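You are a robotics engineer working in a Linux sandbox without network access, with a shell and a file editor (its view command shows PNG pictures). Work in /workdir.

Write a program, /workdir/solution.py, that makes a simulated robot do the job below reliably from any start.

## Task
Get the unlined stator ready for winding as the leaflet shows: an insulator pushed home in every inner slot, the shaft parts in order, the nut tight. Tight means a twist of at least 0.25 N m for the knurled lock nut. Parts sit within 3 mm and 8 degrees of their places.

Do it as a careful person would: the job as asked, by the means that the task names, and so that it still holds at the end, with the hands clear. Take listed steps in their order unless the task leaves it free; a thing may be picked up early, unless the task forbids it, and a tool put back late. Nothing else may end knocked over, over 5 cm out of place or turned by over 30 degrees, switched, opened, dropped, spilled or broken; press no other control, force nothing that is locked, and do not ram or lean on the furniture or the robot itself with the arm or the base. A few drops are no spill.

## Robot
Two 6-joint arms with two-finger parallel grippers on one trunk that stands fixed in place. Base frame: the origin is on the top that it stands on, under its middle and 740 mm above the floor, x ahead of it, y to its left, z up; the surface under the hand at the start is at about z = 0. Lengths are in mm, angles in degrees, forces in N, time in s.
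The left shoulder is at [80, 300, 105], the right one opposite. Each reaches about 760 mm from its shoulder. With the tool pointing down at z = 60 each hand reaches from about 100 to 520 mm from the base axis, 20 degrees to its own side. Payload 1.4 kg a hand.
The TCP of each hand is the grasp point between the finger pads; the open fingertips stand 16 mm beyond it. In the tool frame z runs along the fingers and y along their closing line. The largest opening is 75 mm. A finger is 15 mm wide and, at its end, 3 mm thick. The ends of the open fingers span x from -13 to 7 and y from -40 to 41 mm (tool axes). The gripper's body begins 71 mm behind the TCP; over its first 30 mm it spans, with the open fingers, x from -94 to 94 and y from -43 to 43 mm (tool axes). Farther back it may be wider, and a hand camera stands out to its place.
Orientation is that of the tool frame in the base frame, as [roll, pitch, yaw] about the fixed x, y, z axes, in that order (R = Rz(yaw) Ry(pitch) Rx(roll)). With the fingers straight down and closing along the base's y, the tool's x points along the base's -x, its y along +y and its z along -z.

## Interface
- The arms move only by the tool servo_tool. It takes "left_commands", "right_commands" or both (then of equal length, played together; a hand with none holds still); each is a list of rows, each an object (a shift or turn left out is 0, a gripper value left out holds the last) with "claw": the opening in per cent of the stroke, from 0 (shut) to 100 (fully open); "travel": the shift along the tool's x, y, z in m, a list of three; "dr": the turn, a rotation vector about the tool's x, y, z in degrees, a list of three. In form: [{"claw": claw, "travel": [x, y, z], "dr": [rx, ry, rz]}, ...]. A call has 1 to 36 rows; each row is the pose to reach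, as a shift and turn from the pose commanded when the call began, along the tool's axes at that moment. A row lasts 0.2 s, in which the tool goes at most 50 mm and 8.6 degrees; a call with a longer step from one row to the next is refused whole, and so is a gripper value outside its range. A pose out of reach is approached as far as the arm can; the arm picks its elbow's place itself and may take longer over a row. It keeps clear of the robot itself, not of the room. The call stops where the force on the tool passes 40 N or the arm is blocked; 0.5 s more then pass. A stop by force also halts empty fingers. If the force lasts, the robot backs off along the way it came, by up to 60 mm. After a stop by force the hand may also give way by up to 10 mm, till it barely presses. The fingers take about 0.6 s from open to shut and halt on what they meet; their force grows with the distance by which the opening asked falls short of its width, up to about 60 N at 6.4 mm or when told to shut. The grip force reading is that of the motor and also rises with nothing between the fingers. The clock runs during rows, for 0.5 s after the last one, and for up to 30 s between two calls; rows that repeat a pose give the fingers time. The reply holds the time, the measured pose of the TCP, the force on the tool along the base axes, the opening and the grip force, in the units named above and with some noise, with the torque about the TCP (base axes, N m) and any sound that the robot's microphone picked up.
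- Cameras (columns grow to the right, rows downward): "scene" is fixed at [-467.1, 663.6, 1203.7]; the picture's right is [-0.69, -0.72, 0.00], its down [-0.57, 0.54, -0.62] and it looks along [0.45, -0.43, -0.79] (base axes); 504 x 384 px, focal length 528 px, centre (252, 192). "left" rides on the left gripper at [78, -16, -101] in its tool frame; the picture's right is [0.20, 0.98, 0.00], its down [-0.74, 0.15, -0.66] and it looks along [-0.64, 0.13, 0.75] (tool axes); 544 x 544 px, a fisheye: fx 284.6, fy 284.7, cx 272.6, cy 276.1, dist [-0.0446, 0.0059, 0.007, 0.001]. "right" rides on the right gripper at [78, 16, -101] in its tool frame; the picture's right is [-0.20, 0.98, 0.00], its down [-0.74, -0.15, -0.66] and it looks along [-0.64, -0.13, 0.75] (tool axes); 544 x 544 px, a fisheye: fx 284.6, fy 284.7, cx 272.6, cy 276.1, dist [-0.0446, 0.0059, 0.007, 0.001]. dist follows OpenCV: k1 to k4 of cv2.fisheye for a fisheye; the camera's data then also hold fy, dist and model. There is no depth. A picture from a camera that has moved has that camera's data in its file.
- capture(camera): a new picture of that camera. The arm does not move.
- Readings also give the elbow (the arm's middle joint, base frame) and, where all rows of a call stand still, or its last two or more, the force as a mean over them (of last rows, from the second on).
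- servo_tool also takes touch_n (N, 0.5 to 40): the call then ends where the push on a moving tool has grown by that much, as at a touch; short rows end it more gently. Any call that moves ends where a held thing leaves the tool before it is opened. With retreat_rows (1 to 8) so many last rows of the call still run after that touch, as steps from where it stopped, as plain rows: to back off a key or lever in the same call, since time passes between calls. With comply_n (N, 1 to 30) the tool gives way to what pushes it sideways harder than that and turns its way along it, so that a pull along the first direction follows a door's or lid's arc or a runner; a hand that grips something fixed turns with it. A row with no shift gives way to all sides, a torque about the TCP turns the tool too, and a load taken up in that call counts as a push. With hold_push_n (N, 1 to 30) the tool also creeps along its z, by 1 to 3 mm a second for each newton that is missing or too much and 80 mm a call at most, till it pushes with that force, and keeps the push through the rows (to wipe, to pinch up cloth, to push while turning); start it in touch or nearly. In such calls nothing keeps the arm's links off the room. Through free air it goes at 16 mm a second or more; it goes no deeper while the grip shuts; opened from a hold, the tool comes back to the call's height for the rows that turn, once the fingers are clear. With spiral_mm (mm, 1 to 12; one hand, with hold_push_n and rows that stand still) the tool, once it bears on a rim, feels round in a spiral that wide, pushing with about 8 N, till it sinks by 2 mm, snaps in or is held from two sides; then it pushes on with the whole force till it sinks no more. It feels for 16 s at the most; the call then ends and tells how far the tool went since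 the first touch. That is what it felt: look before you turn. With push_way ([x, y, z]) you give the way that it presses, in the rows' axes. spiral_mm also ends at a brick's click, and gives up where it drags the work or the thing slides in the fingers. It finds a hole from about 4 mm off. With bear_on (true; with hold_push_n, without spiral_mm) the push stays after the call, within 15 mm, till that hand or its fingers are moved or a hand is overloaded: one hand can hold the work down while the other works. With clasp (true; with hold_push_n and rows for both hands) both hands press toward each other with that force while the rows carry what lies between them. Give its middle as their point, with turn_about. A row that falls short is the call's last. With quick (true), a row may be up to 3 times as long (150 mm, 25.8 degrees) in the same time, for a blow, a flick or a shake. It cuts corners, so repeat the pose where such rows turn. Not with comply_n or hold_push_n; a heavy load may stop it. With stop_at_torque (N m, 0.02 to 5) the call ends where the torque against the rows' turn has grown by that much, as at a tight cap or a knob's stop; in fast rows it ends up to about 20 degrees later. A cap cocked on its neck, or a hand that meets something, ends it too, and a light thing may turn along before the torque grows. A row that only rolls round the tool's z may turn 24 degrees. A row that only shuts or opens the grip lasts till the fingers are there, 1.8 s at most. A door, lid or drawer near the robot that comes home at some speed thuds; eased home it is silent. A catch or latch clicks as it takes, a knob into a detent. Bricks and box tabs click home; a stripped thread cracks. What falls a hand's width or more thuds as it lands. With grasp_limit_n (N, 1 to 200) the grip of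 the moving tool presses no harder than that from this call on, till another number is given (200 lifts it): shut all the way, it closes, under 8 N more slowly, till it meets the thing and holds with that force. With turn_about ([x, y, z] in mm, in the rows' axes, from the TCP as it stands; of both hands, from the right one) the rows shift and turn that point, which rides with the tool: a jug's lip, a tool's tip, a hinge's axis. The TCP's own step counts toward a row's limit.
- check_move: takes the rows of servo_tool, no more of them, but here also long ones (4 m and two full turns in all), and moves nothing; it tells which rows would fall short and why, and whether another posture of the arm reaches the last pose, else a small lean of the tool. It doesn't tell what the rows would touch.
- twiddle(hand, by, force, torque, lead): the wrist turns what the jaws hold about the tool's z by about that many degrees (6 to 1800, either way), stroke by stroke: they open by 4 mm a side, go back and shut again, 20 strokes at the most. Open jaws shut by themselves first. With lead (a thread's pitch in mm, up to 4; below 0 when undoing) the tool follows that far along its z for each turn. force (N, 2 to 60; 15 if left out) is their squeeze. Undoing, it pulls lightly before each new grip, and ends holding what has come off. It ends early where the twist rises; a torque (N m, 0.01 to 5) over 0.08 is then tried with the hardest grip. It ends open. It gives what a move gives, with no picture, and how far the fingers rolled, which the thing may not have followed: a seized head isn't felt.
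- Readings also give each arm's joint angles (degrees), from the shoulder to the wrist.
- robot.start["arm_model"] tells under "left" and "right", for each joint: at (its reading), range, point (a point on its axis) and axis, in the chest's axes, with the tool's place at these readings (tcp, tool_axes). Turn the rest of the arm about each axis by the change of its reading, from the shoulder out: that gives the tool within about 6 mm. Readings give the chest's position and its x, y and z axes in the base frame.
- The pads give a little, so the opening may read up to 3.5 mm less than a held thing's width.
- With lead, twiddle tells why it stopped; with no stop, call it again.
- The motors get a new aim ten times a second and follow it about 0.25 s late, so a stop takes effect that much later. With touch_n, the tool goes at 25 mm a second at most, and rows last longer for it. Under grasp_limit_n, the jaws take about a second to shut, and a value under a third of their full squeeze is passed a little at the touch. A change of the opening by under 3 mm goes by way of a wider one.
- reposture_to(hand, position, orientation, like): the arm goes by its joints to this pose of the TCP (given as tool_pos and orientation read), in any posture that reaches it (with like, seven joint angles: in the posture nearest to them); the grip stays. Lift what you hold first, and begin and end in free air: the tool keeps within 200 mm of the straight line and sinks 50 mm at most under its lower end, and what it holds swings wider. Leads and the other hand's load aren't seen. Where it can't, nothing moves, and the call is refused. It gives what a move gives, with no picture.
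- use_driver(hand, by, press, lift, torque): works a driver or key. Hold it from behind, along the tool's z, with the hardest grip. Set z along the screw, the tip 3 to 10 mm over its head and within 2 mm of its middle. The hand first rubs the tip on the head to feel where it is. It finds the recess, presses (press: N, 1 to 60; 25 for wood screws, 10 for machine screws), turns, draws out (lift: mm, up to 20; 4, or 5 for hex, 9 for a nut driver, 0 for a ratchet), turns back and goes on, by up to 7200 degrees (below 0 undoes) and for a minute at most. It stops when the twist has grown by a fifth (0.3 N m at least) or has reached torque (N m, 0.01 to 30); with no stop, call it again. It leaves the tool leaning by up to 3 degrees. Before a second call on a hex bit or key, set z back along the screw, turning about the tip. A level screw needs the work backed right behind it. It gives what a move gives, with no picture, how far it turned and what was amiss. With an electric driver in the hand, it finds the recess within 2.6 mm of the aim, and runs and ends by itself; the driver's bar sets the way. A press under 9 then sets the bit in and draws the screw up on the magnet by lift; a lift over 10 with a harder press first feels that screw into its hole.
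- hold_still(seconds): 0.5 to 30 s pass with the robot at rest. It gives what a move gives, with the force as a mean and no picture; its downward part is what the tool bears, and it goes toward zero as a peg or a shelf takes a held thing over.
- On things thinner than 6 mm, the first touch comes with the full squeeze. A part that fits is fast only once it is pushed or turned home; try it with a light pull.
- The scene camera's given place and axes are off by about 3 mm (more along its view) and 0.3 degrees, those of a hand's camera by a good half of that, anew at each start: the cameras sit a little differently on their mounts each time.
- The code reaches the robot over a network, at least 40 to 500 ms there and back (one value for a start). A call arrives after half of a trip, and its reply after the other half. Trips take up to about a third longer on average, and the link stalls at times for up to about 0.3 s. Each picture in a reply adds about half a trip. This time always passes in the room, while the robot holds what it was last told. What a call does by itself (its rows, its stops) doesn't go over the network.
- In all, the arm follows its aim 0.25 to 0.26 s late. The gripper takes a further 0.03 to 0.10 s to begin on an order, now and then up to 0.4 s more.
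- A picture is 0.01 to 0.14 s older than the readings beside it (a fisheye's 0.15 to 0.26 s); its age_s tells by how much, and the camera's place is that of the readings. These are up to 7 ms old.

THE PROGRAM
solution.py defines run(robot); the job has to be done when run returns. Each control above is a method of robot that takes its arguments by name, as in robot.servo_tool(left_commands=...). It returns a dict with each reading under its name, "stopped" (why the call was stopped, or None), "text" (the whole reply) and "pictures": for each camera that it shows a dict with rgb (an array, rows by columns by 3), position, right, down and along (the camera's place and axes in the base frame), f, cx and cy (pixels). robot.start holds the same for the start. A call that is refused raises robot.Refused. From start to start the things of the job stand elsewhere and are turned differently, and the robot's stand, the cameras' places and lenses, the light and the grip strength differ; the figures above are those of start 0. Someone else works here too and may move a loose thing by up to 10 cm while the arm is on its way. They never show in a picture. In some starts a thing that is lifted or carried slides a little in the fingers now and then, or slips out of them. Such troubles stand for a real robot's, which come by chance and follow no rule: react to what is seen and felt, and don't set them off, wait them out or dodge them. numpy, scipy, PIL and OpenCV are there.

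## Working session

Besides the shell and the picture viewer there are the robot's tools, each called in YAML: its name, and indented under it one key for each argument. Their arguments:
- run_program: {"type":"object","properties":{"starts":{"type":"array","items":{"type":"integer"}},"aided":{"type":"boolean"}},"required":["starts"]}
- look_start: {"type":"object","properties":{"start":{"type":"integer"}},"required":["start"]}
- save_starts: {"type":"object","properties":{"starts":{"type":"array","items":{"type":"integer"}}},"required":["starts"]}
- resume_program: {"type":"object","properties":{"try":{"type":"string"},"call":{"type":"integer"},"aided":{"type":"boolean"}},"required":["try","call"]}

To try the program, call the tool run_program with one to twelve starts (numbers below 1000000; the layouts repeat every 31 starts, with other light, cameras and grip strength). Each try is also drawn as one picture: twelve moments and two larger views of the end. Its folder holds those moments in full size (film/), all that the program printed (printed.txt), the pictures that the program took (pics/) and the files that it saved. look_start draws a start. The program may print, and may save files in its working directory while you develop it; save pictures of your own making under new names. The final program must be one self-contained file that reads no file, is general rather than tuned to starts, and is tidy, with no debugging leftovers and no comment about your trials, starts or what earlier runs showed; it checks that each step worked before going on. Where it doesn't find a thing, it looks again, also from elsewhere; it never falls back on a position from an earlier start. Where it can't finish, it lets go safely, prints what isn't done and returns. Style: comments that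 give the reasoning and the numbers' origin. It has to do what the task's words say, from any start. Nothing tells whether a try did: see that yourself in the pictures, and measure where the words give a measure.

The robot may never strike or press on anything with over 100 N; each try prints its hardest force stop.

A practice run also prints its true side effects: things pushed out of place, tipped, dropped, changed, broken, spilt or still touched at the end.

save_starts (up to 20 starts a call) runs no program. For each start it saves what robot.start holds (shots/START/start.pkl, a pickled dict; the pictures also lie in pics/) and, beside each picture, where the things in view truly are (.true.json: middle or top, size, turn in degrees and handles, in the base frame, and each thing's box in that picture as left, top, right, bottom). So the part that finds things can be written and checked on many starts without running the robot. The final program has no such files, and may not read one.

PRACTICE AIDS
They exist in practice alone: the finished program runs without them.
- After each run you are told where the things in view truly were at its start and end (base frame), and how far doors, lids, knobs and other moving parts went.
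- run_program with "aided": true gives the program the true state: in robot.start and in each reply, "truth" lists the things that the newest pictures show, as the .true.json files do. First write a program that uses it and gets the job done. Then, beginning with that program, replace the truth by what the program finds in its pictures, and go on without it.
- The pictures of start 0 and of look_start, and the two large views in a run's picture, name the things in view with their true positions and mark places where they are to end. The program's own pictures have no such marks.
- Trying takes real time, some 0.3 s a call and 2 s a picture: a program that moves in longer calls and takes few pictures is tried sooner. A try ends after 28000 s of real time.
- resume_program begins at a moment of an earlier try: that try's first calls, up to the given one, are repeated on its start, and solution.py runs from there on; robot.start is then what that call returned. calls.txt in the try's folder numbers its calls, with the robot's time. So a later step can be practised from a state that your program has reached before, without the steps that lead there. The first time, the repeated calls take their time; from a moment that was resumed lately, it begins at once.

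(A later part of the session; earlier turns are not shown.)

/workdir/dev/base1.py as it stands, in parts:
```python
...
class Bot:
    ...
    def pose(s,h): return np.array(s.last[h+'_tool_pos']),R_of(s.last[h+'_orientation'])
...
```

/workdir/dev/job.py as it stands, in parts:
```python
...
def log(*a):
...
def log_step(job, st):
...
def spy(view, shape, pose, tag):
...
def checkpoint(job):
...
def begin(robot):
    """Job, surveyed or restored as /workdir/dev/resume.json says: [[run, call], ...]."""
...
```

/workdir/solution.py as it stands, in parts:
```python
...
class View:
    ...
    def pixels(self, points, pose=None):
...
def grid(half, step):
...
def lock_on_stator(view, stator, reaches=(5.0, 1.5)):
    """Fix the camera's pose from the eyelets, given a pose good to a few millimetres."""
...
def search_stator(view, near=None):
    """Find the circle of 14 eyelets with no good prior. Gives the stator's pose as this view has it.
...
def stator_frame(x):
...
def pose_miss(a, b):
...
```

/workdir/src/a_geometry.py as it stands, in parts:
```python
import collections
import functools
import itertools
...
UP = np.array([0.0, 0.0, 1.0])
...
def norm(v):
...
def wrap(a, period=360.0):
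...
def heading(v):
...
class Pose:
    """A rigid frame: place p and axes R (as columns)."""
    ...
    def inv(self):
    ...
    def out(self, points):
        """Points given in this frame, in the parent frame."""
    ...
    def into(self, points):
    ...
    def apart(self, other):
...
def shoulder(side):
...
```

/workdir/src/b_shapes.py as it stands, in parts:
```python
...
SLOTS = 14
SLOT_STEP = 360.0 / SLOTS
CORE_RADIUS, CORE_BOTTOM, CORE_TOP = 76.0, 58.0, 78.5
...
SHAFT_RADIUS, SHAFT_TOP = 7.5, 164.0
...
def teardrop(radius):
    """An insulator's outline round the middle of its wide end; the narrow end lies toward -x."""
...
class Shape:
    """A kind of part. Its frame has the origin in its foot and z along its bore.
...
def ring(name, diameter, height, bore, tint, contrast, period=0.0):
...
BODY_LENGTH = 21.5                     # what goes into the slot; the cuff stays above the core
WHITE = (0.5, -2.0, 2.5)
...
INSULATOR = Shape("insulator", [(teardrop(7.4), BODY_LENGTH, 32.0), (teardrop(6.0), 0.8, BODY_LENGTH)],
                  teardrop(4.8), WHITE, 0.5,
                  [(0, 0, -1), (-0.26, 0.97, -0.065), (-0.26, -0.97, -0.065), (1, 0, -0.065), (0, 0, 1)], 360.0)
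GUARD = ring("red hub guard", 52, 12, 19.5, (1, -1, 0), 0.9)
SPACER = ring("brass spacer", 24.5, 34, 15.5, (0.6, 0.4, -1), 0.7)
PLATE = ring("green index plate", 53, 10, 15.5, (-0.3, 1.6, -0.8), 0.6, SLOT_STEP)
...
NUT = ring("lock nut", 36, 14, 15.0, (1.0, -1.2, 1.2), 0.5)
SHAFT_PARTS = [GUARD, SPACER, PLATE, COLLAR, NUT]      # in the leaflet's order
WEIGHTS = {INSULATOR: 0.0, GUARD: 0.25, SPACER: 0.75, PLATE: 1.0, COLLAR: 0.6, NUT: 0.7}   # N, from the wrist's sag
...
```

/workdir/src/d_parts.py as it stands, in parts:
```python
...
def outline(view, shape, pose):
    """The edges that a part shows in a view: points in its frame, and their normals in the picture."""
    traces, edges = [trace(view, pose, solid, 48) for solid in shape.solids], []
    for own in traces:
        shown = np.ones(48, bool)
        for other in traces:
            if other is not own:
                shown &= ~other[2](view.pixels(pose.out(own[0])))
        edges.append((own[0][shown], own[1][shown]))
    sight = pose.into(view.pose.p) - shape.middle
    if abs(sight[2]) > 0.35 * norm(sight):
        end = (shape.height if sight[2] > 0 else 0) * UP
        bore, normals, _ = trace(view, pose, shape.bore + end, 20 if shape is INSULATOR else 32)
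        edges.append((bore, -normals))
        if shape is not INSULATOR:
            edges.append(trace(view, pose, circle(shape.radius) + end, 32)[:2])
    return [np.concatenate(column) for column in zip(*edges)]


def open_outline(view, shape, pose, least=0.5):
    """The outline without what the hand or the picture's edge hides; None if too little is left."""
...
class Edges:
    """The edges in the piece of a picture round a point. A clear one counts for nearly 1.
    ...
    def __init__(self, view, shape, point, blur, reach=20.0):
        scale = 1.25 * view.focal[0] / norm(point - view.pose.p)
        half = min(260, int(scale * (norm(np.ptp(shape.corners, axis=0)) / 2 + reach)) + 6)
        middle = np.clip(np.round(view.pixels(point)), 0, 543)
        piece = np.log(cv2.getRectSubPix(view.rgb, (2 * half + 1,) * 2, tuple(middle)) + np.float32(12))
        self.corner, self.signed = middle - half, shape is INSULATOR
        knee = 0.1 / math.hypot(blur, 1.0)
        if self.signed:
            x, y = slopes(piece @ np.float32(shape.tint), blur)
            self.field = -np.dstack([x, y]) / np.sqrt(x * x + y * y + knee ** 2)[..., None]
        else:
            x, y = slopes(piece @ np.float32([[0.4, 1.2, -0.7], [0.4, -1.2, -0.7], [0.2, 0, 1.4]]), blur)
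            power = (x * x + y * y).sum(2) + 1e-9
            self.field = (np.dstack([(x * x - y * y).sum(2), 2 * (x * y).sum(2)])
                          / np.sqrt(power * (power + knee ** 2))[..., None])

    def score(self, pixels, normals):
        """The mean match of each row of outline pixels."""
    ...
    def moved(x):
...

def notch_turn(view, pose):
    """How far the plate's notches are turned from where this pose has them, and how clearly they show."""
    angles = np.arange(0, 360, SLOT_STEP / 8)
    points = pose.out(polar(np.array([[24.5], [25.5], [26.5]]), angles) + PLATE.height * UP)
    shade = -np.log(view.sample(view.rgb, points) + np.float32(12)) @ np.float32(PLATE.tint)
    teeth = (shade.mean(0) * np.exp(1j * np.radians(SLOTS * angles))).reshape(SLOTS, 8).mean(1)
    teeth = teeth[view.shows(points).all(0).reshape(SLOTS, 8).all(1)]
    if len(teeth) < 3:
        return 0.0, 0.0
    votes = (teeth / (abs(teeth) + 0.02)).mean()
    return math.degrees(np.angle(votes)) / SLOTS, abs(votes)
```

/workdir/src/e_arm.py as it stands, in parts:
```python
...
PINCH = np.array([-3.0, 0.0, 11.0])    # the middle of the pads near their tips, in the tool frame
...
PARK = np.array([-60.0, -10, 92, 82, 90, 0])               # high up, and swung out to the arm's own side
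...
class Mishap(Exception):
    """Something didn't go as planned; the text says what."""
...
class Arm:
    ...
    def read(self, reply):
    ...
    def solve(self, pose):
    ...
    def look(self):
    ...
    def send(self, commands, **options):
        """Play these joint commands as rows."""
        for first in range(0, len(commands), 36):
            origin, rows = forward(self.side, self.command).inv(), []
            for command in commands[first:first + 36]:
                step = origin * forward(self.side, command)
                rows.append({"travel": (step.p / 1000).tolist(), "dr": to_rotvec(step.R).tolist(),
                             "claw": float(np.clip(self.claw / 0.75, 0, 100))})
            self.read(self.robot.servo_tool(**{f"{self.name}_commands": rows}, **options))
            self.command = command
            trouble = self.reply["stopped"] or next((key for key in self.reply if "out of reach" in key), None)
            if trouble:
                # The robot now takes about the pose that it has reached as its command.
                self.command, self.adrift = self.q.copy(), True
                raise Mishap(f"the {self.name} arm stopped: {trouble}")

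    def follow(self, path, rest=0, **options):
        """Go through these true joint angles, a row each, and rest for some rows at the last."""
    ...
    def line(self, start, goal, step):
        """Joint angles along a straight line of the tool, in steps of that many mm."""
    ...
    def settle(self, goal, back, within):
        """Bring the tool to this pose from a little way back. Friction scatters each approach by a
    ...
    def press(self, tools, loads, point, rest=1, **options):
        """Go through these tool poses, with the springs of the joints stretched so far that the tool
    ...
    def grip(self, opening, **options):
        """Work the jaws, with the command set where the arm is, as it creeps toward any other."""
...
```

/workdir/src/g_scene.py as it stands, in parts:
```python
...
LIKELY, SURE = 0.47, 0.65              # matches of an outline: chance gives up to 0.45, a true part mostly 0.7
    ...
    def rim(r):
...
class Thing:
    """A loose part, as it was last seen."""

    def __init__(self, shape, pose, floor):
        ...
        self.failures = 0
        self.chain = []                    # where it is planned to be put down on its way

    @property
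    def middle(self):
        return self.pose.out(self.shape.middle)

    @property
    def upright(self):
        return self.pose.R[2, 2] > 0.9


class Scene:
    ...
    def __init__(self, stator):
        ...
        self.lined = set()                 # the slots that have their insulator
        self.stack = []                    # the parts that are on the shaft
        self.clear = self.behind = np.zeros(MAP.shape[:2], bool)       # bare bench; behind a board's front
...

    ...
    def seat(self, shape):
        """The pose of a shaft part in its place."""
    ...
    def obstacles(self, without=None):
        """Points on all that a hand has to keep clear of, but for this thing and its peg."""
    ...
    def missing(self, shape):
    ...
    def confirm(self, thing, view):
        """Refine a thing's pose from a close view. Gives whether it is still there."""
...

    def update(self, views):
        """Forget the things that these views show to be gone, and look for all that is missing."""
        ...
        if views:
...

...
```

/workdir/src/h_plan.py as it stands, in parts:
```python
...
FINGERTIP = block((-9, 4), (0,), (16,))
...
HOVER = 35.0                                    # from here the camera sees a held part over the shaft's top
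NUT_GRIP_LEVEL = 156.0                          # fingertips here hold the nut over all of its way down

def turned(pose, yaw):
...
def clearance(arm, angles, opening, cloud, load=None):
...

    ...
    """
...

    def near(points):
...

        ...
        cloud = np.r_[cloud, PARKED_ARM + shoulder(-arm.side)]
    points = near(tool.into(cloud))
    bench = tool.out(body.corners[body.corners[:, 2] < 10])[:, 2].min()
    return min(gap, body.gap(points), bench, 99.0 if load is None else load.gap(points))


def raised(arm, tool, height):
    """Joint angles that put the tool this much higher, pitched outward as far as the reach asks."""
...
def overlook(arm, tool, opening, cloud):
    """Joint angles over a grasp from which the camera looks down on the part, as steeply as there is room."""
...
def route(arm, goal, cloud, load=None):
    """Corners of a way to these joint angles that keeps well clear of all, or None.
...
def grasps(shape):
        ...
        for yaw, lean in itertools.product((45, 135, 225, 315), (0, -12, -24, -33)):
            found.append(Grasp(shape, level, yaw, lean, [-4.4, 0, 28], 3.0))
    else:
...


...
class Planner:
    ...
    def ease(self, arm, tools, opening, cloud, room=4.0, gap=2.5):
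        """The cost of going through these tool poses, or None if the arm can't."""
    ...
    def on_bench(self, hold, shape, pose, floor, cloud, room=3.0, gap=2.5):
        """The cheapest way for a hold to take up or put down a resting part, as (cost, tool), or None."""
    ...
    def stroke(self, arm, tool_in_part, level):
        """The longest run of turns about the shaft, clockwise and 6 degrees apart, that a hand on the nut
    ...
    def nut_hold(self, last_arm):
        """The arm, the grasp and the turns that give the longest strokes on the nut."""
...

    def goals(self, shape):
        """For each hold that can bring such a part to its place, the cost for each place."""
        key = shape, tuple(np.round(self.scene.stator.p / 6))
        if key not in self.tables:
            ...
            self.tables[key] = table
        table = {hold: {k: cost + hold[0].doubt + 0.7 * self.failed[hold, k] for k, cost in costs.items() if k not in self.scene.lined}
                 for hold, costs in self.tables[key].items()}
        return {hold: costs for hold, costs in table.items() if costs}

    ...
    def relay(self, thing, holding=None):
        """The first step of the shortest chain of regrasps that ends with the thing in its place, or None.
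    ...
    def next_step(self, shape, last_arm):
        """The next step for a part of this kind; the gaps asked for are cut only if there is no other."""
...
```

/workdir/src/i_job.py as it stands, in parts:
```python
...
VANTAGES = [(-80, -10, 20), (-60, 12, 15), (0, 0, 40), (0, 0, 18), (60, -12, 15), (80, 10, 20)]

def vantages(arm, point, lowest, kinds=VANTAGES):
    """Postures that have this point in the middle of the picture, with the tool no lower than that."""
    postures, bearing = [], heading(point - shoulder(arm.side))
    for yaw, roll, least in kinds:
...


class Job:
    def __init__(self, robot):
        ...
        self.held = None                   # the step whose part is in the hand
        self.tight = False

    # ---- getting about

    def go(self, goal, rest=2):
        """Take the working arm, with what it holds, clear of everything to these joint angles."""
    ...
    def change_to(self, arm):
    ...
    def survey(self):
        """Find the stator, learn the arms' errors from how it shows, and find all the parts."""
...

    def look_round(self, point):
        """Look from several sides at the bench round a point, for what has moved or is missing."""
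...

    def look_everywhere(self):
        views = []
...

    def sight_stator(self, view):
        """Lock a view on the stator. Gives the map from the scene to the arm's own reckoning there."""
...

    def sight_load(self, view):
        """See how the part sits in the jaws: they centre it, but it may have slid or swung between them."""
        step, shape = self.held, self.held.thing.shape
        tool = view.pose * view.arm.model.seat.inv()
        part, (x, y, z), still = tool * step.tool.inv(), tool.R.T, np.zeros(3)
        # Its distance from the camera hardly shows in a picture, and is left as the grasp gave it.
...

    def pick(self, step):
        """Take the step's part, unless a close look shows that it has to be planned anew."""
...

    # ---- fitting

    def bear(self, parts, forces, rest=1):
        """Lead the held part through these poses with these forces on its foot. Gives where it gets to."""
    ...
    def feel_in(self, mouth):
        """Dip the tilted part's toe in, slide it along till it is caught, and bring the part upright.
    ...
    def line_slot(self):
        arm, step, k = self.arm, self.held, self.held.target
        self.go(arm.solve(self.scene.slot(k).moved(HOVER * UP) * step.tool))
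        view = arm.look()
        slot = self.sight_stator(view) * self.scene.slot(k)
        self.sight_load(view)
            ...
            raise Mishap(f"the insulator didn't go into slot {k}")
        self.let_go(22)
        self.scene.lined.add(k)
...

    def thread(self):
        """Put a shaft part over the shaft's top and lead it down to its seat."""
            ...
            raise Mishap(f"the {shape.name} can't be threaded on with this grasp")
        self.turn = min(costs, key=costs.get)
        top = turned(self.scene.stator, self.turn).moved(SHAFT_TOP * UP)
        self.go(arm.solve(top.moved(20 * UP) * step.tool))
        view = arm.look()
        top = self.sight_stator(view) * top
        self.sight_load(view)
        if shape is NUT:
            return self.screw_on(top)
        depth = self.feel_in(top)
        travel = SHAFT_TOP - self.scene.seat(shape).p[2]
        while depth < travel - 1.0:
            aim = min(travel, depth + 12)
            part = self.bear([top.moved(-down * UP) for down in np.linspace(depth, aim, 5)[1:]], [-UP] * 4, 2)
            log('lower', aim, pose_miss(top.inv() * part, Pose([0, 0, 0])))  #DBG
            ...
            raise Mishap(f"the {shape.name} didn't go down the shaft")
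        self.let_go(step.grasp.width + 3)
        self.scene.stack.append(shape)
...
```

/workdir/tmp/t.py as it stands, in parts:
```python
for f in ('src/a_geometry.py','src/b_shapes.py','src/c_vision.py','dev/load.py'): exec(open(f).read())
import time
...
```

```bash
cd /workdir && export OMP_NUM_THREADS=1 && cat > tmp/edit.py <<'E'
class F:
    def __init__(s,path): s.path='/workdir/'+path; s.s=open(s.path).read()
    def rep(s,a,b,n=1):
        assert s.s.count(a)==n,(s.s.count(a),a)
        s.s=s.s.replace(a,b); return s
    def span(s,a,b,new):
        i=s.s.index(a); j=len(s.s) if b is None else s.s.index(b,i)
        s.s=s.s[:i]+new+s.s[j:]; return s
    def __enter__(s): return s
    def __exit__(s,t,*a):
        if t is None: open(s.path,'w').write(s.s)
E
python3 - <<'E'
exec(open('tmp/edit.py').read())
with F('src/b_shapes.py') as f:
    f.rep('GUARD = ring(','CUFF = Shape("cuff", [(teardrop(7.4), BODY_LENGTH, 32.0)], teardrop(4.8), WHITE, 0.5, [])     # what shows of one in its slot\nGUARD = ring(')
with F('src/d_parts.py') as f:
    f.rep("20 if shape is INSULATOR else 32","20 if shape.tint is WHITE else 32")
    f.rep("        if shape is not INSULATOR:\n            edges.append","        if shape.tint is not WHITE:\n            edges.append")
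    f.rep("middle - half, shape is INSULATOR","middle - half, shape.tint is WHITE")
    f.rep("def notch_turn(view, pose):",'''def rise_over(views, shape, seat, rises):
    """How well these views bear out a part at one of these heights over its seat, and which that is."""
    middle, scores, play = seat.out(shape.middle), [], grid(0.6, 0.6).reshape(-1, 3)
    for view in views:
        shown = open_outline(view, shape, seat)
        if shown is not None:
            places = seat.out(shown[0]) + (np.multiply.outer(rises, UP)[:, None] + play).reshape(-1, 1, 3)
            scores.append(Edges(view, shape, middle, 0.8, 28).score(view.pixels(places), shown[1]).reshape(len(rises), -1))
    if not scores:
        return 0.0, 0.0
    # The shaft may hide a part from one side, so the worst of several views is left out.
    scores = np.sort(scores, 0)[len(scores) > 2:].mean(0).max(1)
    return float(scores.max()), float(rises[scores.argmax()])


def notch_turn(view, pose):''')
with F('src/h_plan.py') as f:
    f.rep("""    points = near(tool.into(cloud))
""","""    # The forearm, about 64 mm wide, has to pass the mast.
    foot, reach = shoulder(arm.side)[:2], tool.out([-44, 0, -166])[:2] - shoulder(arm.side)[:2]
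    gap = min(gap, norm(foot + np.clip(-foot @ reach / (reach @ reach), 0, 1) * reach) - 56)
    points = near(tool.into(cloud))
""")
    f.rep("key = shape, tuple(np.round(self.scene.stator.p / 6))","key = shape, self.scene.stator")
    f.rep("""    def goals(self, shape):
        \"\"\"For each hold that can bring such a part to its place, the cost for each place.\"\"\"
""","""    def goals(self, shape, places=None):
        \"\"\"For each hold that can bring such a part to a place, by default a free one, the cost for each place.\"\"\"
""")
    f.rep("""        table = {hold: {k: cost + hold[0].doubt + 0.7 * self.failed[hold, k] for k, cost in costs.items() if k not in self.scene.lined}
""","""        places = places or {None, *range(SLOTS)} - self.scene.lined
        table = {hold: {k: cost + hold[0].doubt + self.failed[hold, k] for k, cost in costs.items() if k in places}
""")
    f.rep("""    @property
    def load(self):""","""    @property
    def hold(self):
        return self.arm, self.grasp

    @property
    def load(self):""")
with F('src/g_scene.py') as f:
    f.rep("        self.chain = []  ","        self.doubted = False               # whether a close look has missed it where others saw it\n        self.chain = []  ")
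    f.rep("        self.stack = []  ","        self.proud = set()                 # those of them in which it isn't home yet\n        self.stack = []  ")
    f.rep("    def update(self, views):",'''    def take_stock(self, views):
        """Learn from views that are locked on the stator what is in its slots and on its shaft."""
        if not self.stack:
            cuffs = [rise_over(views, CUFF, self.slot(k).moved(-BODY_LENGTH * UP), np.arange(-1, 16, 0.5)) for k in range(SLOTS)]
            log('cuffs', np.array(cuffs).T * [[10], [1]])  #DBG
            self.lined = {k for k, (match, _) in enumerate(cuffs) if match > 0.4}
            self.proud = {k for k in self.lined if cuffs[k][1] > 1.5}
        for shape in SHAFT_PARTS[len(self.stack):-1][:len(self.lined) == SLOTS]:
            match, rise = rise_over(views, shape, self.seat(shape), np.arange(-3, 3.1, 0.5))
            log('on the shaft?', shape.name, match, rise)  #DBG
            if self.missing(shape) and match > LIKELY and abs(rise) < 2:
                self.stack.append(shape)

    def update(self, views):''')
with F('src/i_job.py') as f:
    f.span("    def look_round(self, point):","    def look_everywhere",'''    def tour(self, point, lowest):
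        """Views of a point from several sides."""
        views = []
        for kinds in (VANTAGES[1::2], VANTAGES[::2]):
            for angles in vantages(self.arm, point, lowest, kinds):
                if len(views) < 3 and route(self.arm, angles, self.scene.obstacles(), self.held and self.held.load) is not None:
                    self.go(angles)
                    views.append(self.arm.look())
        return views

    def seek(self, thing, point):
        """Look round this point of the bench for a thing that isn't where it should be."""
        scene = self.scene
        others = scene.things = [other for other in scene.things if other is not thing]
        others, self.arm.claw = list(others), 75.0
        scene.update(self.tour(point * [1, 1, 0], 105))
        for found in scene.things:
            if found.shape is thing.shape and found not in others:
                log('found', found.shape.name, found.middle, found.pose.R[2, 2], found.floor, found.match)  #DBG
                # It keeps its record, so that what has failed with it isn't tried again and again.
                thing.doubted = norm(found.middle - thing.middle) < 8
                thing.pose, thing.floor = found.pose, found.floor
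                scene.things[scene.things.index(found)] = thing
                break

''')
    f.span("    def sight_stator(self, view):","    def sight_load",'''    def inspect(self):
        """See from several sides where the stator stands now, and what is in it and on it."""
        scene, yaw, places = self.scene, heading(self.scene.stator.R[:, 0]), []
        if self.held is None:
            self.change_to(min(self.arms, key=lambda arm: norm(shoulder(arm.side) - scene.stator.p) - 120 * (arm is self.arm)))
            self.arm.claw = 75.0
        views = self.tour(scene.stator.p + CORE_TOP * UP, 200)
        for view in views:
            reckoned = view.pose
            found = scene.stator if lock_on_stator(view, scene.stator) else search_stator(view)
            if found is not None:
                found = reckoned * view.pose.inv() * found
                places.append([*found.out(CORE_TOP * UP)[:2], yaw + wrap(heading(found.R[:, 0]) - yaw, SLOT_STEP)])
            view.pose = reckoned
        if not places:
            raise Mishap("the stator is nowhere to be seen")
        shift, turn = stator_frame(np.mean(places, 0)).apart(scene.stator)
        log('inspect', len(views), np.array(places) - [*scene.stator.p[:2], yaw])  #DBG
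        if shift > 2.0 or turn > 1.5:
            scene.stator = stator_frame(np.mean(places, 0))
        views = [view for view in views if lock_on_stator(view, scene.stator)]
        for view in views: spy(view, NUT, scene.seat(GUARD), 'inspect')  #DBG
        if len(views) >= 2:
            scene.take_stock(views)
        self.inspected = True
        return views

    def sight_stator(self, view):
        """Lock a view on the stator. Gives the map from the scene to the arm's own reckoning there.

        If the hand hides too much of it, the reckoning alone is good to a millimetre after an inspection.
        """
        reckoned = view.pose
        if lock_on_stator(view, self.scene.stator):
            log('lock', len(view.eyelets[0]), (reckoned * view.pose.inv()).out(self.scene.stator.p + CORE_TOP * UP) - self.scene.stator.p - CORE_TOP * UP)  #DBG
        elif not self.inspected:
            self.inspect()
            raise Mishap("the stator didn't show where it was, and has been looked at again")
        return reckoned * view.pose.inv()

    def hover(self, tool):
        """Come down beside the shaft, having seen from above it that the stator is still there. Gives the view."""
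        self.go(raised(self.arm, tool, 45), 1)
        self.sight_stator(self.arm.look())
        self.go(self.arm.solve(tool))
        return self.arm.look()

''')
    f.rep("""        tool = view.pose * view.arm.model.seat.inv()
""","""        if not self.holds_well():
            raise Mishap(f"the {shape.name} has turned in the jaws")
        tool = view.pose * view.arm.model.seat.inv()
""")
    f.span("    def pick(self, step):","    # ---- fitting",'''    def holds_well(self, width=None):
        """Whether the jaws span the part as planned. The pads give, so they read up to 3.5 mm less."""
        return -4.5 < self.arm.opening - (width or self.held.grasp.width) < 2.0

    def pick(self, step):
        """Take the step's part, unless a close look shows that it has to be planned anew."""
        arm, thing, grasp, shape = step.arm, step.thing, step.grasp, step.thing.shape
        self.change_to(arm)
        cloud, gap = self.scene.obstacles(thing), 0.5 - self.planner.daring
        tool = self.planner.on_bench(step.hold, shape, thing.pose, thing.floor, cloud, 3.0, gap + 2)[1]
        arm.claw = grasp.opening
        self.go(overlook(arm, tool, grasp.opening, cloud))
        before, view = thing.pose, arm.look()
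        seen = self.scene.confirm(thing, view)
        spy(view, shape, thing.pose, 'pick')  #DBG
        log('close look', seen, pose_miss(thing.pose, before))  #DBG
        if not seen and not thing.doubted:
            self.seek(thing, thing.middle)
            return
        tool, way_out = thing.pose * before.inv() * tool, self.planner.way_out(shape, thing.pose, thing.floor)
        shift, turn = thing.pose.apart(before)
        if shift > 10 or turn > 20 or self.planner.ease(arm, [tool, tool.moved(way_out)], grasp.opening, cloud, 0.5, gap) is None:
            return
        if arm.tool.apart(tool)[1] > 8:
            self.go(raised(arm, tool, 35), 0)
        arm.settle(tool, 0.7 * way_out, 1.4)
        arm.grip(0, grasp_limit_n=25 if shape is INSULATOR else 40)
        log('width', arm.opening, grasp.width)  #DBG
        # A part that is gripped aslant may well turn, and is only to be put down anyway.
        if not self.holds_well(grasp.width) and not (grasp.cost >= ASLANT and arm.opening > 8):
            if arm.opening < 3 and not seen:
                self.scene.mirages.append((shape, thing.middle))
            arm.grip(grasp.opening)
            arm.shift(way_out)
            self.seek(thing, thing.middle)
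            raise Mishap(f"the jaws didn't close on the {shape.name}")
        self.scene.things.remove(thing)
        # The part is held as far off as the hand stood, except across the jaws, which centre it.
        off = tool.inv() * arm.tool
        self.held, step.tool = step, grasp.tool * Pose(off.p * [1, 0, 1], off.R)
        arm.burden, self.inspected, thing.doubted = WEIGHTS[shape], False, False
        arm.shift(way_out, 5)

    def let_go(self, opening):
        self.held, self.arm.burden = None, 0.0
        self.arm.grip(opening)

    def shelve(self):
        """Give up on what the held part was to do: it goes back on the bench."""
        step = self.held
        self.planner.failed[step.hold, step.target] += 2
        plan = self.planner.relay(step.thing, step.hold)
        step.target, step.tries = step.thing.pose if plan is None else plan.target, 0

    def put_down(self):
        """Set the part on the bench, level, for another grasp."""
        arm, step, shape = self.arm, self.held, self.held.thing.shape
        floor = round(step.target.out(shape.corners)[:, 2].min())
        way = self.planner.on_bench(step.hold, shape, step.target, floor, self.scene.obstacles(step.thing), 0.5, -3.0)
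        if way is None:
            raise Mishap(f"there is no room to put the {shape.name} down")
        part = way[1] * step.grasp.tool.inv()
        self.go(raised(arm, way[1], 30))
        if self.holds_well():
            self.sight_load(arm.look())
        tool = part * step.tool
        arm.settle(tool.moved(8 * UP), 10 * UP, 2.0)
        arm.press([tool.moved(h * UP) for h in (5, 2, 0, 0, 0)], [-f * UP for f in (0, 0, 0, 1, 2)], step.tool.into([0, 0, 0]))
        shift = (arm.tool.p - tool.p) * [1, 1, 0]
        log('put down', pose_miss(arm.tool, tool))  #DBG
        arm.press([tool], [0 * UP], PINCH)
        self.let_go(max(step.grasp.opening, arm.opening + 14))
        step.thing.pose, step.thing.floor = part.moved(shift), floor
        self.scene.things.append(step.thing)
        arm.shift(24 * UP)

''')
    f.rep("""        self.go(arm.solve(self.scene.slot(k).moved(HOVER * UP) * step.tool))
        view = arm.look()
""","""        view = self.hover(self.scene.slot(k).moved(HOVER * UP) * step.tool)
""")
    f.span("        self.let_go(22)","    def thread",'''        self.let_go(step.grasp.width + 6)
        self.scene.lined.add(k)
        self.scene.proud.add(k)
        arm.shift(16 * UP)
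        self.push_home(k, slot, step.grasp.tool.R)

    def push_home(self, k, slot, axes):
        """Press on the cuff with the fingertips, held a little apart so that they bear on its rim."""
        arm, tip = self.arm, min(FINGERTIP, key=lambda tip: tip @ axes[2])
        # Tips that lie across the cuff bear on the flank under their lower corner.
        aside = 0.85 * axes[1] @ (tip - FINGERTIP.mean(0))
        home = slot * Pose([-6, aside, INSULATOR.height - BODY_LENGTH] - axes @ tip, axes)
        arm.claw = 4.0
        arm.follow(arm.line(arm.tool, home.moved(18 * UP), 8), 2)
        arm.press([home.moved(h * UP) for h in (14, 10, 6, 3, 0, 0, 0, 0)], [-f * UP for f in (0, 0, 0, 0, 1, 3, 6, 8)], tip)
        left = arm.tool.p[2] - home.p[2]
        log('pushed', pose_miss(home.inv() * arm.tool, Pose([0, 0, 0]))[:3], 'left', left)  #DBG
        arm.follow(arm.line(home, home.moved(24 * UP), 8))
        # With no cuff under them, the 8 N would have taken the tips over 3 mm deeper.
        if not -2.5 < left < 1.5:
            self.inspect()
            raise Mishap(f"the insulator in slot {k} didn't feel home")
        self.scene.proud.discard(k)

    def push_again(self, k):
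        costs = self.planner.goals(INSULATOR, {k})
        if not costs:
            raise Mishap(f"slot {k} is out of reach")
        arm, grasp = hold = min(costs, key=lambda hold: costs[hold][k] + hold[1].cost)
        self.planner.failed[hold, k] += 0.5
        self.change_to(arm)
        arm.claw = 4.0
        slot = self.sight_stator(self.hover(self.scene.slot(k).moved(20 * UP) * grasp.tool)) * self.scene.slot(k)
        self.push_home(k, slot, grasp.tool.R)

''')
    f.span("        self.turn = min(costs","        depth = self.feel_in(top)",'''        turn = min(costs, key=costs.get)
        if shape is NUT:
            # It starts as far anticlockwise as it can, for a long first stroke.
            turns = self.planner.stroke(arm, step.tool, SHAFT_TOP + 3) or [turn]
            turn = max(costs, key=lambda turn: wrap(turn - np.mean(turns)) - 20 * costs[turn])
        top = turned(self.scene.stator, turn).moved(SHAFT_TOP * UP)
        self.go(arm.solve(top.moved(20 * UP) * step.tool))
        view = arm.look()
        top = self.sight_stator(view) * top
        self.sight_load(view)
        if shape is NUT:
            return self.start_nut(top, (turn - turns[-1] + 20) % 360 - 20)
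''')
    f.span("        self.let_go(step.grasp.width + 3)",None,'''        for _ in range(3 * (shape is PLATE)):
            view = arm.look()
            lock_on_stator(view, self.scene.stator)
            turn, clarity = notch_turn(view, self.scene.seat(PLATE))
            log('notches at seat', turn, clarity)  #DBG
            if abs(turn) < 2.5 or clarity < 0.3:
                break
            part = self.bear([turned(part, -turn)] * 2, [-UP] * 2)
        self.let_go(step.grasp.width + 4)
        self.scene.stack.append(shape)
        arm.shift((travel + 10) * UP, 10)

    def start_nut(self, top, sweep):
        """Set the nut on the shaft's top, turn it clockwise by sweep under a light push, and try it with a pull."""
        arm = self.arm
        arm.settle(top.moved(2 * UP) * self.held.tool, 8 * UP, 1.1)
        self.bear([top] * 4, [-push * UP for push in range(4)], 2)
        parts = [turned(top, -turn) for turn in np.linspace(0, sweep, math.ceil(abs(sweep) / 6) + 1)]
        low = self.bear(parts, [-3 * UP] * len(parts), 2).p[2]
        lifted = self.bear(parts[-1:] * 3, [0 * UP, 2 * UP, 4 * UP], 2).p[2] - low
        log('nut started', sweep, low - top.p[2], 'lifted', lifted)  #DBG
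        # A loose nut would have followed the 4 N by over 2 mm.
        if lifted > 1.7:
            raise Mishap("the nut's thread didn't take")
        self.bear(parts[-1:] * 2, [-UP] * 2)
        self.let_go(48)
        self.scene.stack.append(NUT)
        arm.shift(20 * UP)

    def wind(self, tools, down):
        """Turn the nut through these tool poses under a push. Gives the twist against that, friction included."""
        try:
            self.arm.press(tools, [-down * UP] * len(tools), PINCH, 2)
        except Mishap:
            # Jaws that slip round a seated nut are reported as having lost it.
            if "left the tool" not in str(self.arm.reply["stopped"]):
                raise
            return math.inf
        return self.arm.torque[2]

    def tighten(self):
        """Run the nut down in strokes, with so light a grip that the jaws slip when it seats; then pull it tight."""
        arm, tool, turns = self.planner.nut_hold(self.arm)
        if len(turns) < 5:
            raise Mishap("there is no room to turn the nut")
        self.change_to(arm)
        arm.claw, middle = 48.0, len(turns) // 2
        self.go(raised(arm, turned(self.scene.stator, turns[middle]).moved(NUT_GRIP_LEVEL * UP) * tool, 34))
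        base = self.sight_stator(arm.look()) * self.scene.stator.moved(NUT_GRIP_LEVEL * UP)
        tools = [turned(base, turn) * tool for turn in turns]
        arm.settle(tools[middle], 20 * UP, 2.0)
        at, idle, seated = middle, [], False
        for _ in range(math.ceil(NUT_TURNS * 360 / (turns[0] - turns[-1]))):
            arm.follow([arm.solve(tool) for tool in tools[at::-1]], 2)
            if arm.adrift:
                arm.settle(tools[0], 4 * UP, 2.0)
            at = 0
            arm.grip(0, grasp_limit_n=60 if seated else 15)
            if not self.holds_well(2 * NUT.radius):
                arm.grip(48)
                self.scene.stack.remove(NUT)
                raise Mishap("the nut isn't on the shaft")
            # Seated, the thread stiffens by 0.025 N m a degree, so it is turned on by one step of 6 degrees
            # at a time. A push of 15 N keeps the stator from turning along.
            was_seated, rising = seated, 0
            while at < len(tools) - 1 and seated == was_seated and not self.tight:
                last = min(len(tools) - 1, at + (1 if seated else 9))
                twist, at = self.wind(tools[at + 1:last + 1], 15 if seated else 3), last
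                friction = np.median(idle) if len(idle) > 2 else 0.08
                log('wind', at, seated, twist, friction, arm.tool.p - tools[at].p, arm.opening)  #DBG
                if not seated:
                    idle.append(twist)
                    seated = twist > friction + 0.1
                elif twist < math.inf:
                    rising += twist > friction + 0.3
                    self.tight = twist > friction + TIGHT or rising > 2
            if was_seated:
                arm.press([tools[at]], [0 * UP], PINCH)
            arm.grip(48)
            if self.tight:
                break
        arm.shift(30 * UP)
        match, rise = rise_over(self.inspect(), NUT, self.scene.seat(NUT), np.arange(-3, 12, 0.25))
        log('nut height', match, rise)  #DBG
        if not self.tight or match > LIKELY and rise > 2:
            self.tight = False
            raise Mishap("the nut isn't down on the collar")

    # ---- the whole

    def undone(self):
        """What is still to be done, in its order."""
        empty = SLOTS - len(self.scene.lined) if self.scene else SLOTS
        return [f"line {empty} of the slots"] * (empty > 0) + ["push the insulators home"] * bool(empty or self.scene.proud) \\
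            + [f"put on the {shape.name}" for shape in SHAFT_PARTS[len(self.scene.stack) if self.scene else 0:]] \\
            + ["tighten the nut"] * (not self.tight)

    def fetch(self, shape):
        if not any(thing.shape is shape for thing in self.scene.things):
            self.inspect()
            if self.scene.missing(shape) > 0:
                self.look_everywhere()
            if self.scene.missing(shape) > 0 and not any(thing.shape is shape for thing in self.scene.things):
                self.scene.mirages = []
                raise Mishap(f"no {shape.name} is to be seen")
            return
        step = self.planner.next_step(shape, self.arm)
        if step is None:
            self.look_everywhere()
            raise Mishap(f"no {shape.name} is within reach")
        log_step(self, step)  #DBG
        step.thing.failures += 1
        self.planner.failed[step.thing, step.hold] += 1
        self.pick(step)

    def deliver(self):
        step = self.held
        if step.tries >= 3 or step.target in self.scene.lined:
            self.shelve()
        step.tries += 1
        if isinstance(step.target, Pose):
            self.put_down()
        elif step.target is None:
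            self.thread()
        else:
            self.line_slot()

    def advance(self):
        """Do the next thing that has to be done."""
        scene = self.scene
        if self.held is None: checkpoint(self)  #DBG
        if self.held is not None:
            self.deliver()
        elif scene.proud:
            self.push_again(min(scene.proud))
        elif len(scene.lined) < SLOTS:
            self.fetch(INSULATOR)
            self.slots_checked = False
        elif not self.slots_checked:
            self.inspect()
            self.slots_checked = not scene.proud
        elif len(scene.stack) < len(SHAFT_PARTS):
            self.fetch(SHAFT_PARTS[len(scene.stack)])
        else:
            self.tighten()

    def back_off(self):
        """Rise from where the hand has got to: clear of the shaft if it holds a ring that may be on it."""
        arm = self.arm
        on_shaft = norm((arm.tool.out(PINCH) - self.scene.stator.p)[:2]) < 20
        height = max(SHAFT_TOP + 45 - arm.tool.p[2], 0) if on_shaft else 24.0 * (arm.tool.p[2] < 130)
        steps = [raised(arm, arm.tool, h) for h in np.arange(6, height + 1, 6)]
        if steps and steps[0] is not None:
            arm.follow([angles for angles in steps if angles is not None])

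    def recover(self):
        """After a mishap, back off and find out what has become of the part."""
        arm, step = self.arm, self.held
        if step is None:
            if arm.claw == 0:
                arm.grip(min(75.0, arm.opening + 12))
            self.back_off()
            return
        arm.grip(0)
        place = arm.tool.p
        if arm.opening < 3:
            self.let_go(4)
            self.back_off()
            if norm((place - self.scene.stator.p)[:2]) < CORE_RADIUS + 30:
                self.inspect()
            if self.scene.missing(step.thing.shape) > 0:
                self.seek(step.thing, place)
            return
        self.back_off()
        if not self.holds_well() and not isinstance(step.target, Pose):
            self.shelve()

    def work(self):
        """Go on until all is done, or until nothing has come of many steps in a row."""
        self.survey()
        self.carry_on()

    def carry_on(self):
        best, idle = 0, 0
        while not self.tight:
            try:
                self.advance()
            except Mishap as mishap:
                print(mishap)
                log('MISHAP', mishap)  #DBG
                with contextlib.suppress(Mishap):
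                    self.recover()
            done = len(self.scene.lined) + len(self.scene.stack)
            best, idle = max(best, done), (idle + 1) * (done <= best)
            if idle > PATIENCE:
                return

    def finish(self):
        """Put down what is still held, and take the hands clear."""
        if self.held is not None:
            with contextlib.suppress(Mishap):
                self.shelve()
                self.put_down()
        if self.held is not None:
            self.let_go(75.0)
        if self.scene is not None:
            with contextlib.suppress(Mishap):
                self.back_off()
                self.go(PARK, 0)


def run(robot):
    job = Job(robot)
    try:
        job.work()
    except Mishap as mishap:
        print(mishap)
    job.finish()
    print("Not done: " + "; ".join(job.undone()) if job.undone() else "The stator is ready for winding.")
''')
    f.rep("        self.tight = False\n\n    # ---- getting about","        self.inspected = self.slots_checked = self.tight = False\n\n    # ---- getting about")
    f.rep("\n\ndef vantages(",'''NUT_TURNS = 8.0                        # the nut has 9 mm to go on a pitch of 1.5 mm; the rest is to spare
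TIGHT = 0.42                           # N m: the task's 0.25 and what the friction in the reading may vary
PATIENCE = 30                          # steps without progress; a part that is regrasped thrice takes eight


def vantages(''')
with F('src/h_plan.py') as f:
    f.rep("[-4.4, 0, 28], 3.0))","[-4.4, 0, 28], ASLANT))")
    f.rep("NUT_GRIP_LEVEL = 156.0 ","ASLANT = 3.0                                    # the cost of a grasp in which the part may turn\nNUT_GRIP_LEVEL = 156.0 ")
with F('src/a_geometry.py') as f: f.rep("import functools","import contextlib\nimport functools")
with F('src/e_arm.py') as f:
    f.rep("            self.read(self.robot.servo_tool(**{f\"{self.name}_commands\": rows}, **options))\n","""            try:
                self.read(self.robot.servo_tool(**{f"{self.name}_commands": rows}, **options))
            except self.robot.Refused as refusal:
                raise Mishap(f"the {self.name} arm refused a move: {refusal}") from refusal
""")
E
cat > dev/r3.py <<'E'
def run(robot):
    import traceback
    job = begin(robot)
    try: job.carry_on()
    except Exception: traceback.print_exc(); return
    job.finish(); print('END', job.undone(), job.arm.reply['time'])
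E
./mk.sh dev/hooks.py dev/job.py dev/r3.py && python3 -m pyflakes solution.py 2>/dev/null | head; grep -h "in hand\|'match\| match \|width" runs/017_start0/printed.txt runs/016_start5/printed.txt runs/019_start0/printed.txt | head -40
```

```text
2248 solution.py
    80 match 0.82
    84 width 14.5 14.8
    88 in hand 0.62 [-0.2  0.5 -0.4  0.  -1.5 -0. ]
    100 match 0.8
    103 width 13.9 14.8
    106 in hand 0.68 [ 0.2  0.6  0.4  0.1 -1.1  0. ]
    119 match 0.89
    122 width 49.8 52.0
    125 in hand 0.81 [-0.6  0.2  2.3 -0.1  1.   0.3]
    136 match 0.86
    141 width 24.0 24.5
    144 in hand 0.88 [-0.   0.2  0.6 -0.2 -0.8 -0.1]
    157 match 0.5
    163 width 52.4 53.0
    166 in hand 0.58 [ 0.1  0.1  0.7  0.  -0.  -0. ]
    178 match 0.69
    183 match 0.77
    186 width 29.0 30.0
    189 in hand 0.74 [-0.2 -0.3  1.4  0.1  2.1  0.4]
    201 match 0.8
    205 width 34.8 36.0
    208 in hand 0.81 [-1.   0.1 -0.3 -0.  -0.1  0. ]
    80 match 0.75
    82 width 14.1 14.8
    85 in hand 0.42 [ 3.2 -0.2  1.1  0.  -3.5 -2.1]
    91 in hand 0.31 [ 2.3 -0.   1.   0.1 -2.5 -4.8]
    97 in hand 0.36 [ 2.   0.2  1.   0.  -2.3 -3.6]
    103 in hand 0.38 [ 1.   0.4 -0.5 -0.1 -1.   0.3]
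    201 match 0.79
    204 width 35.1 36.0
    207 in hand 0.82 [ 0.7  0.2  0.   0.1 -0.3 -0. ]
```

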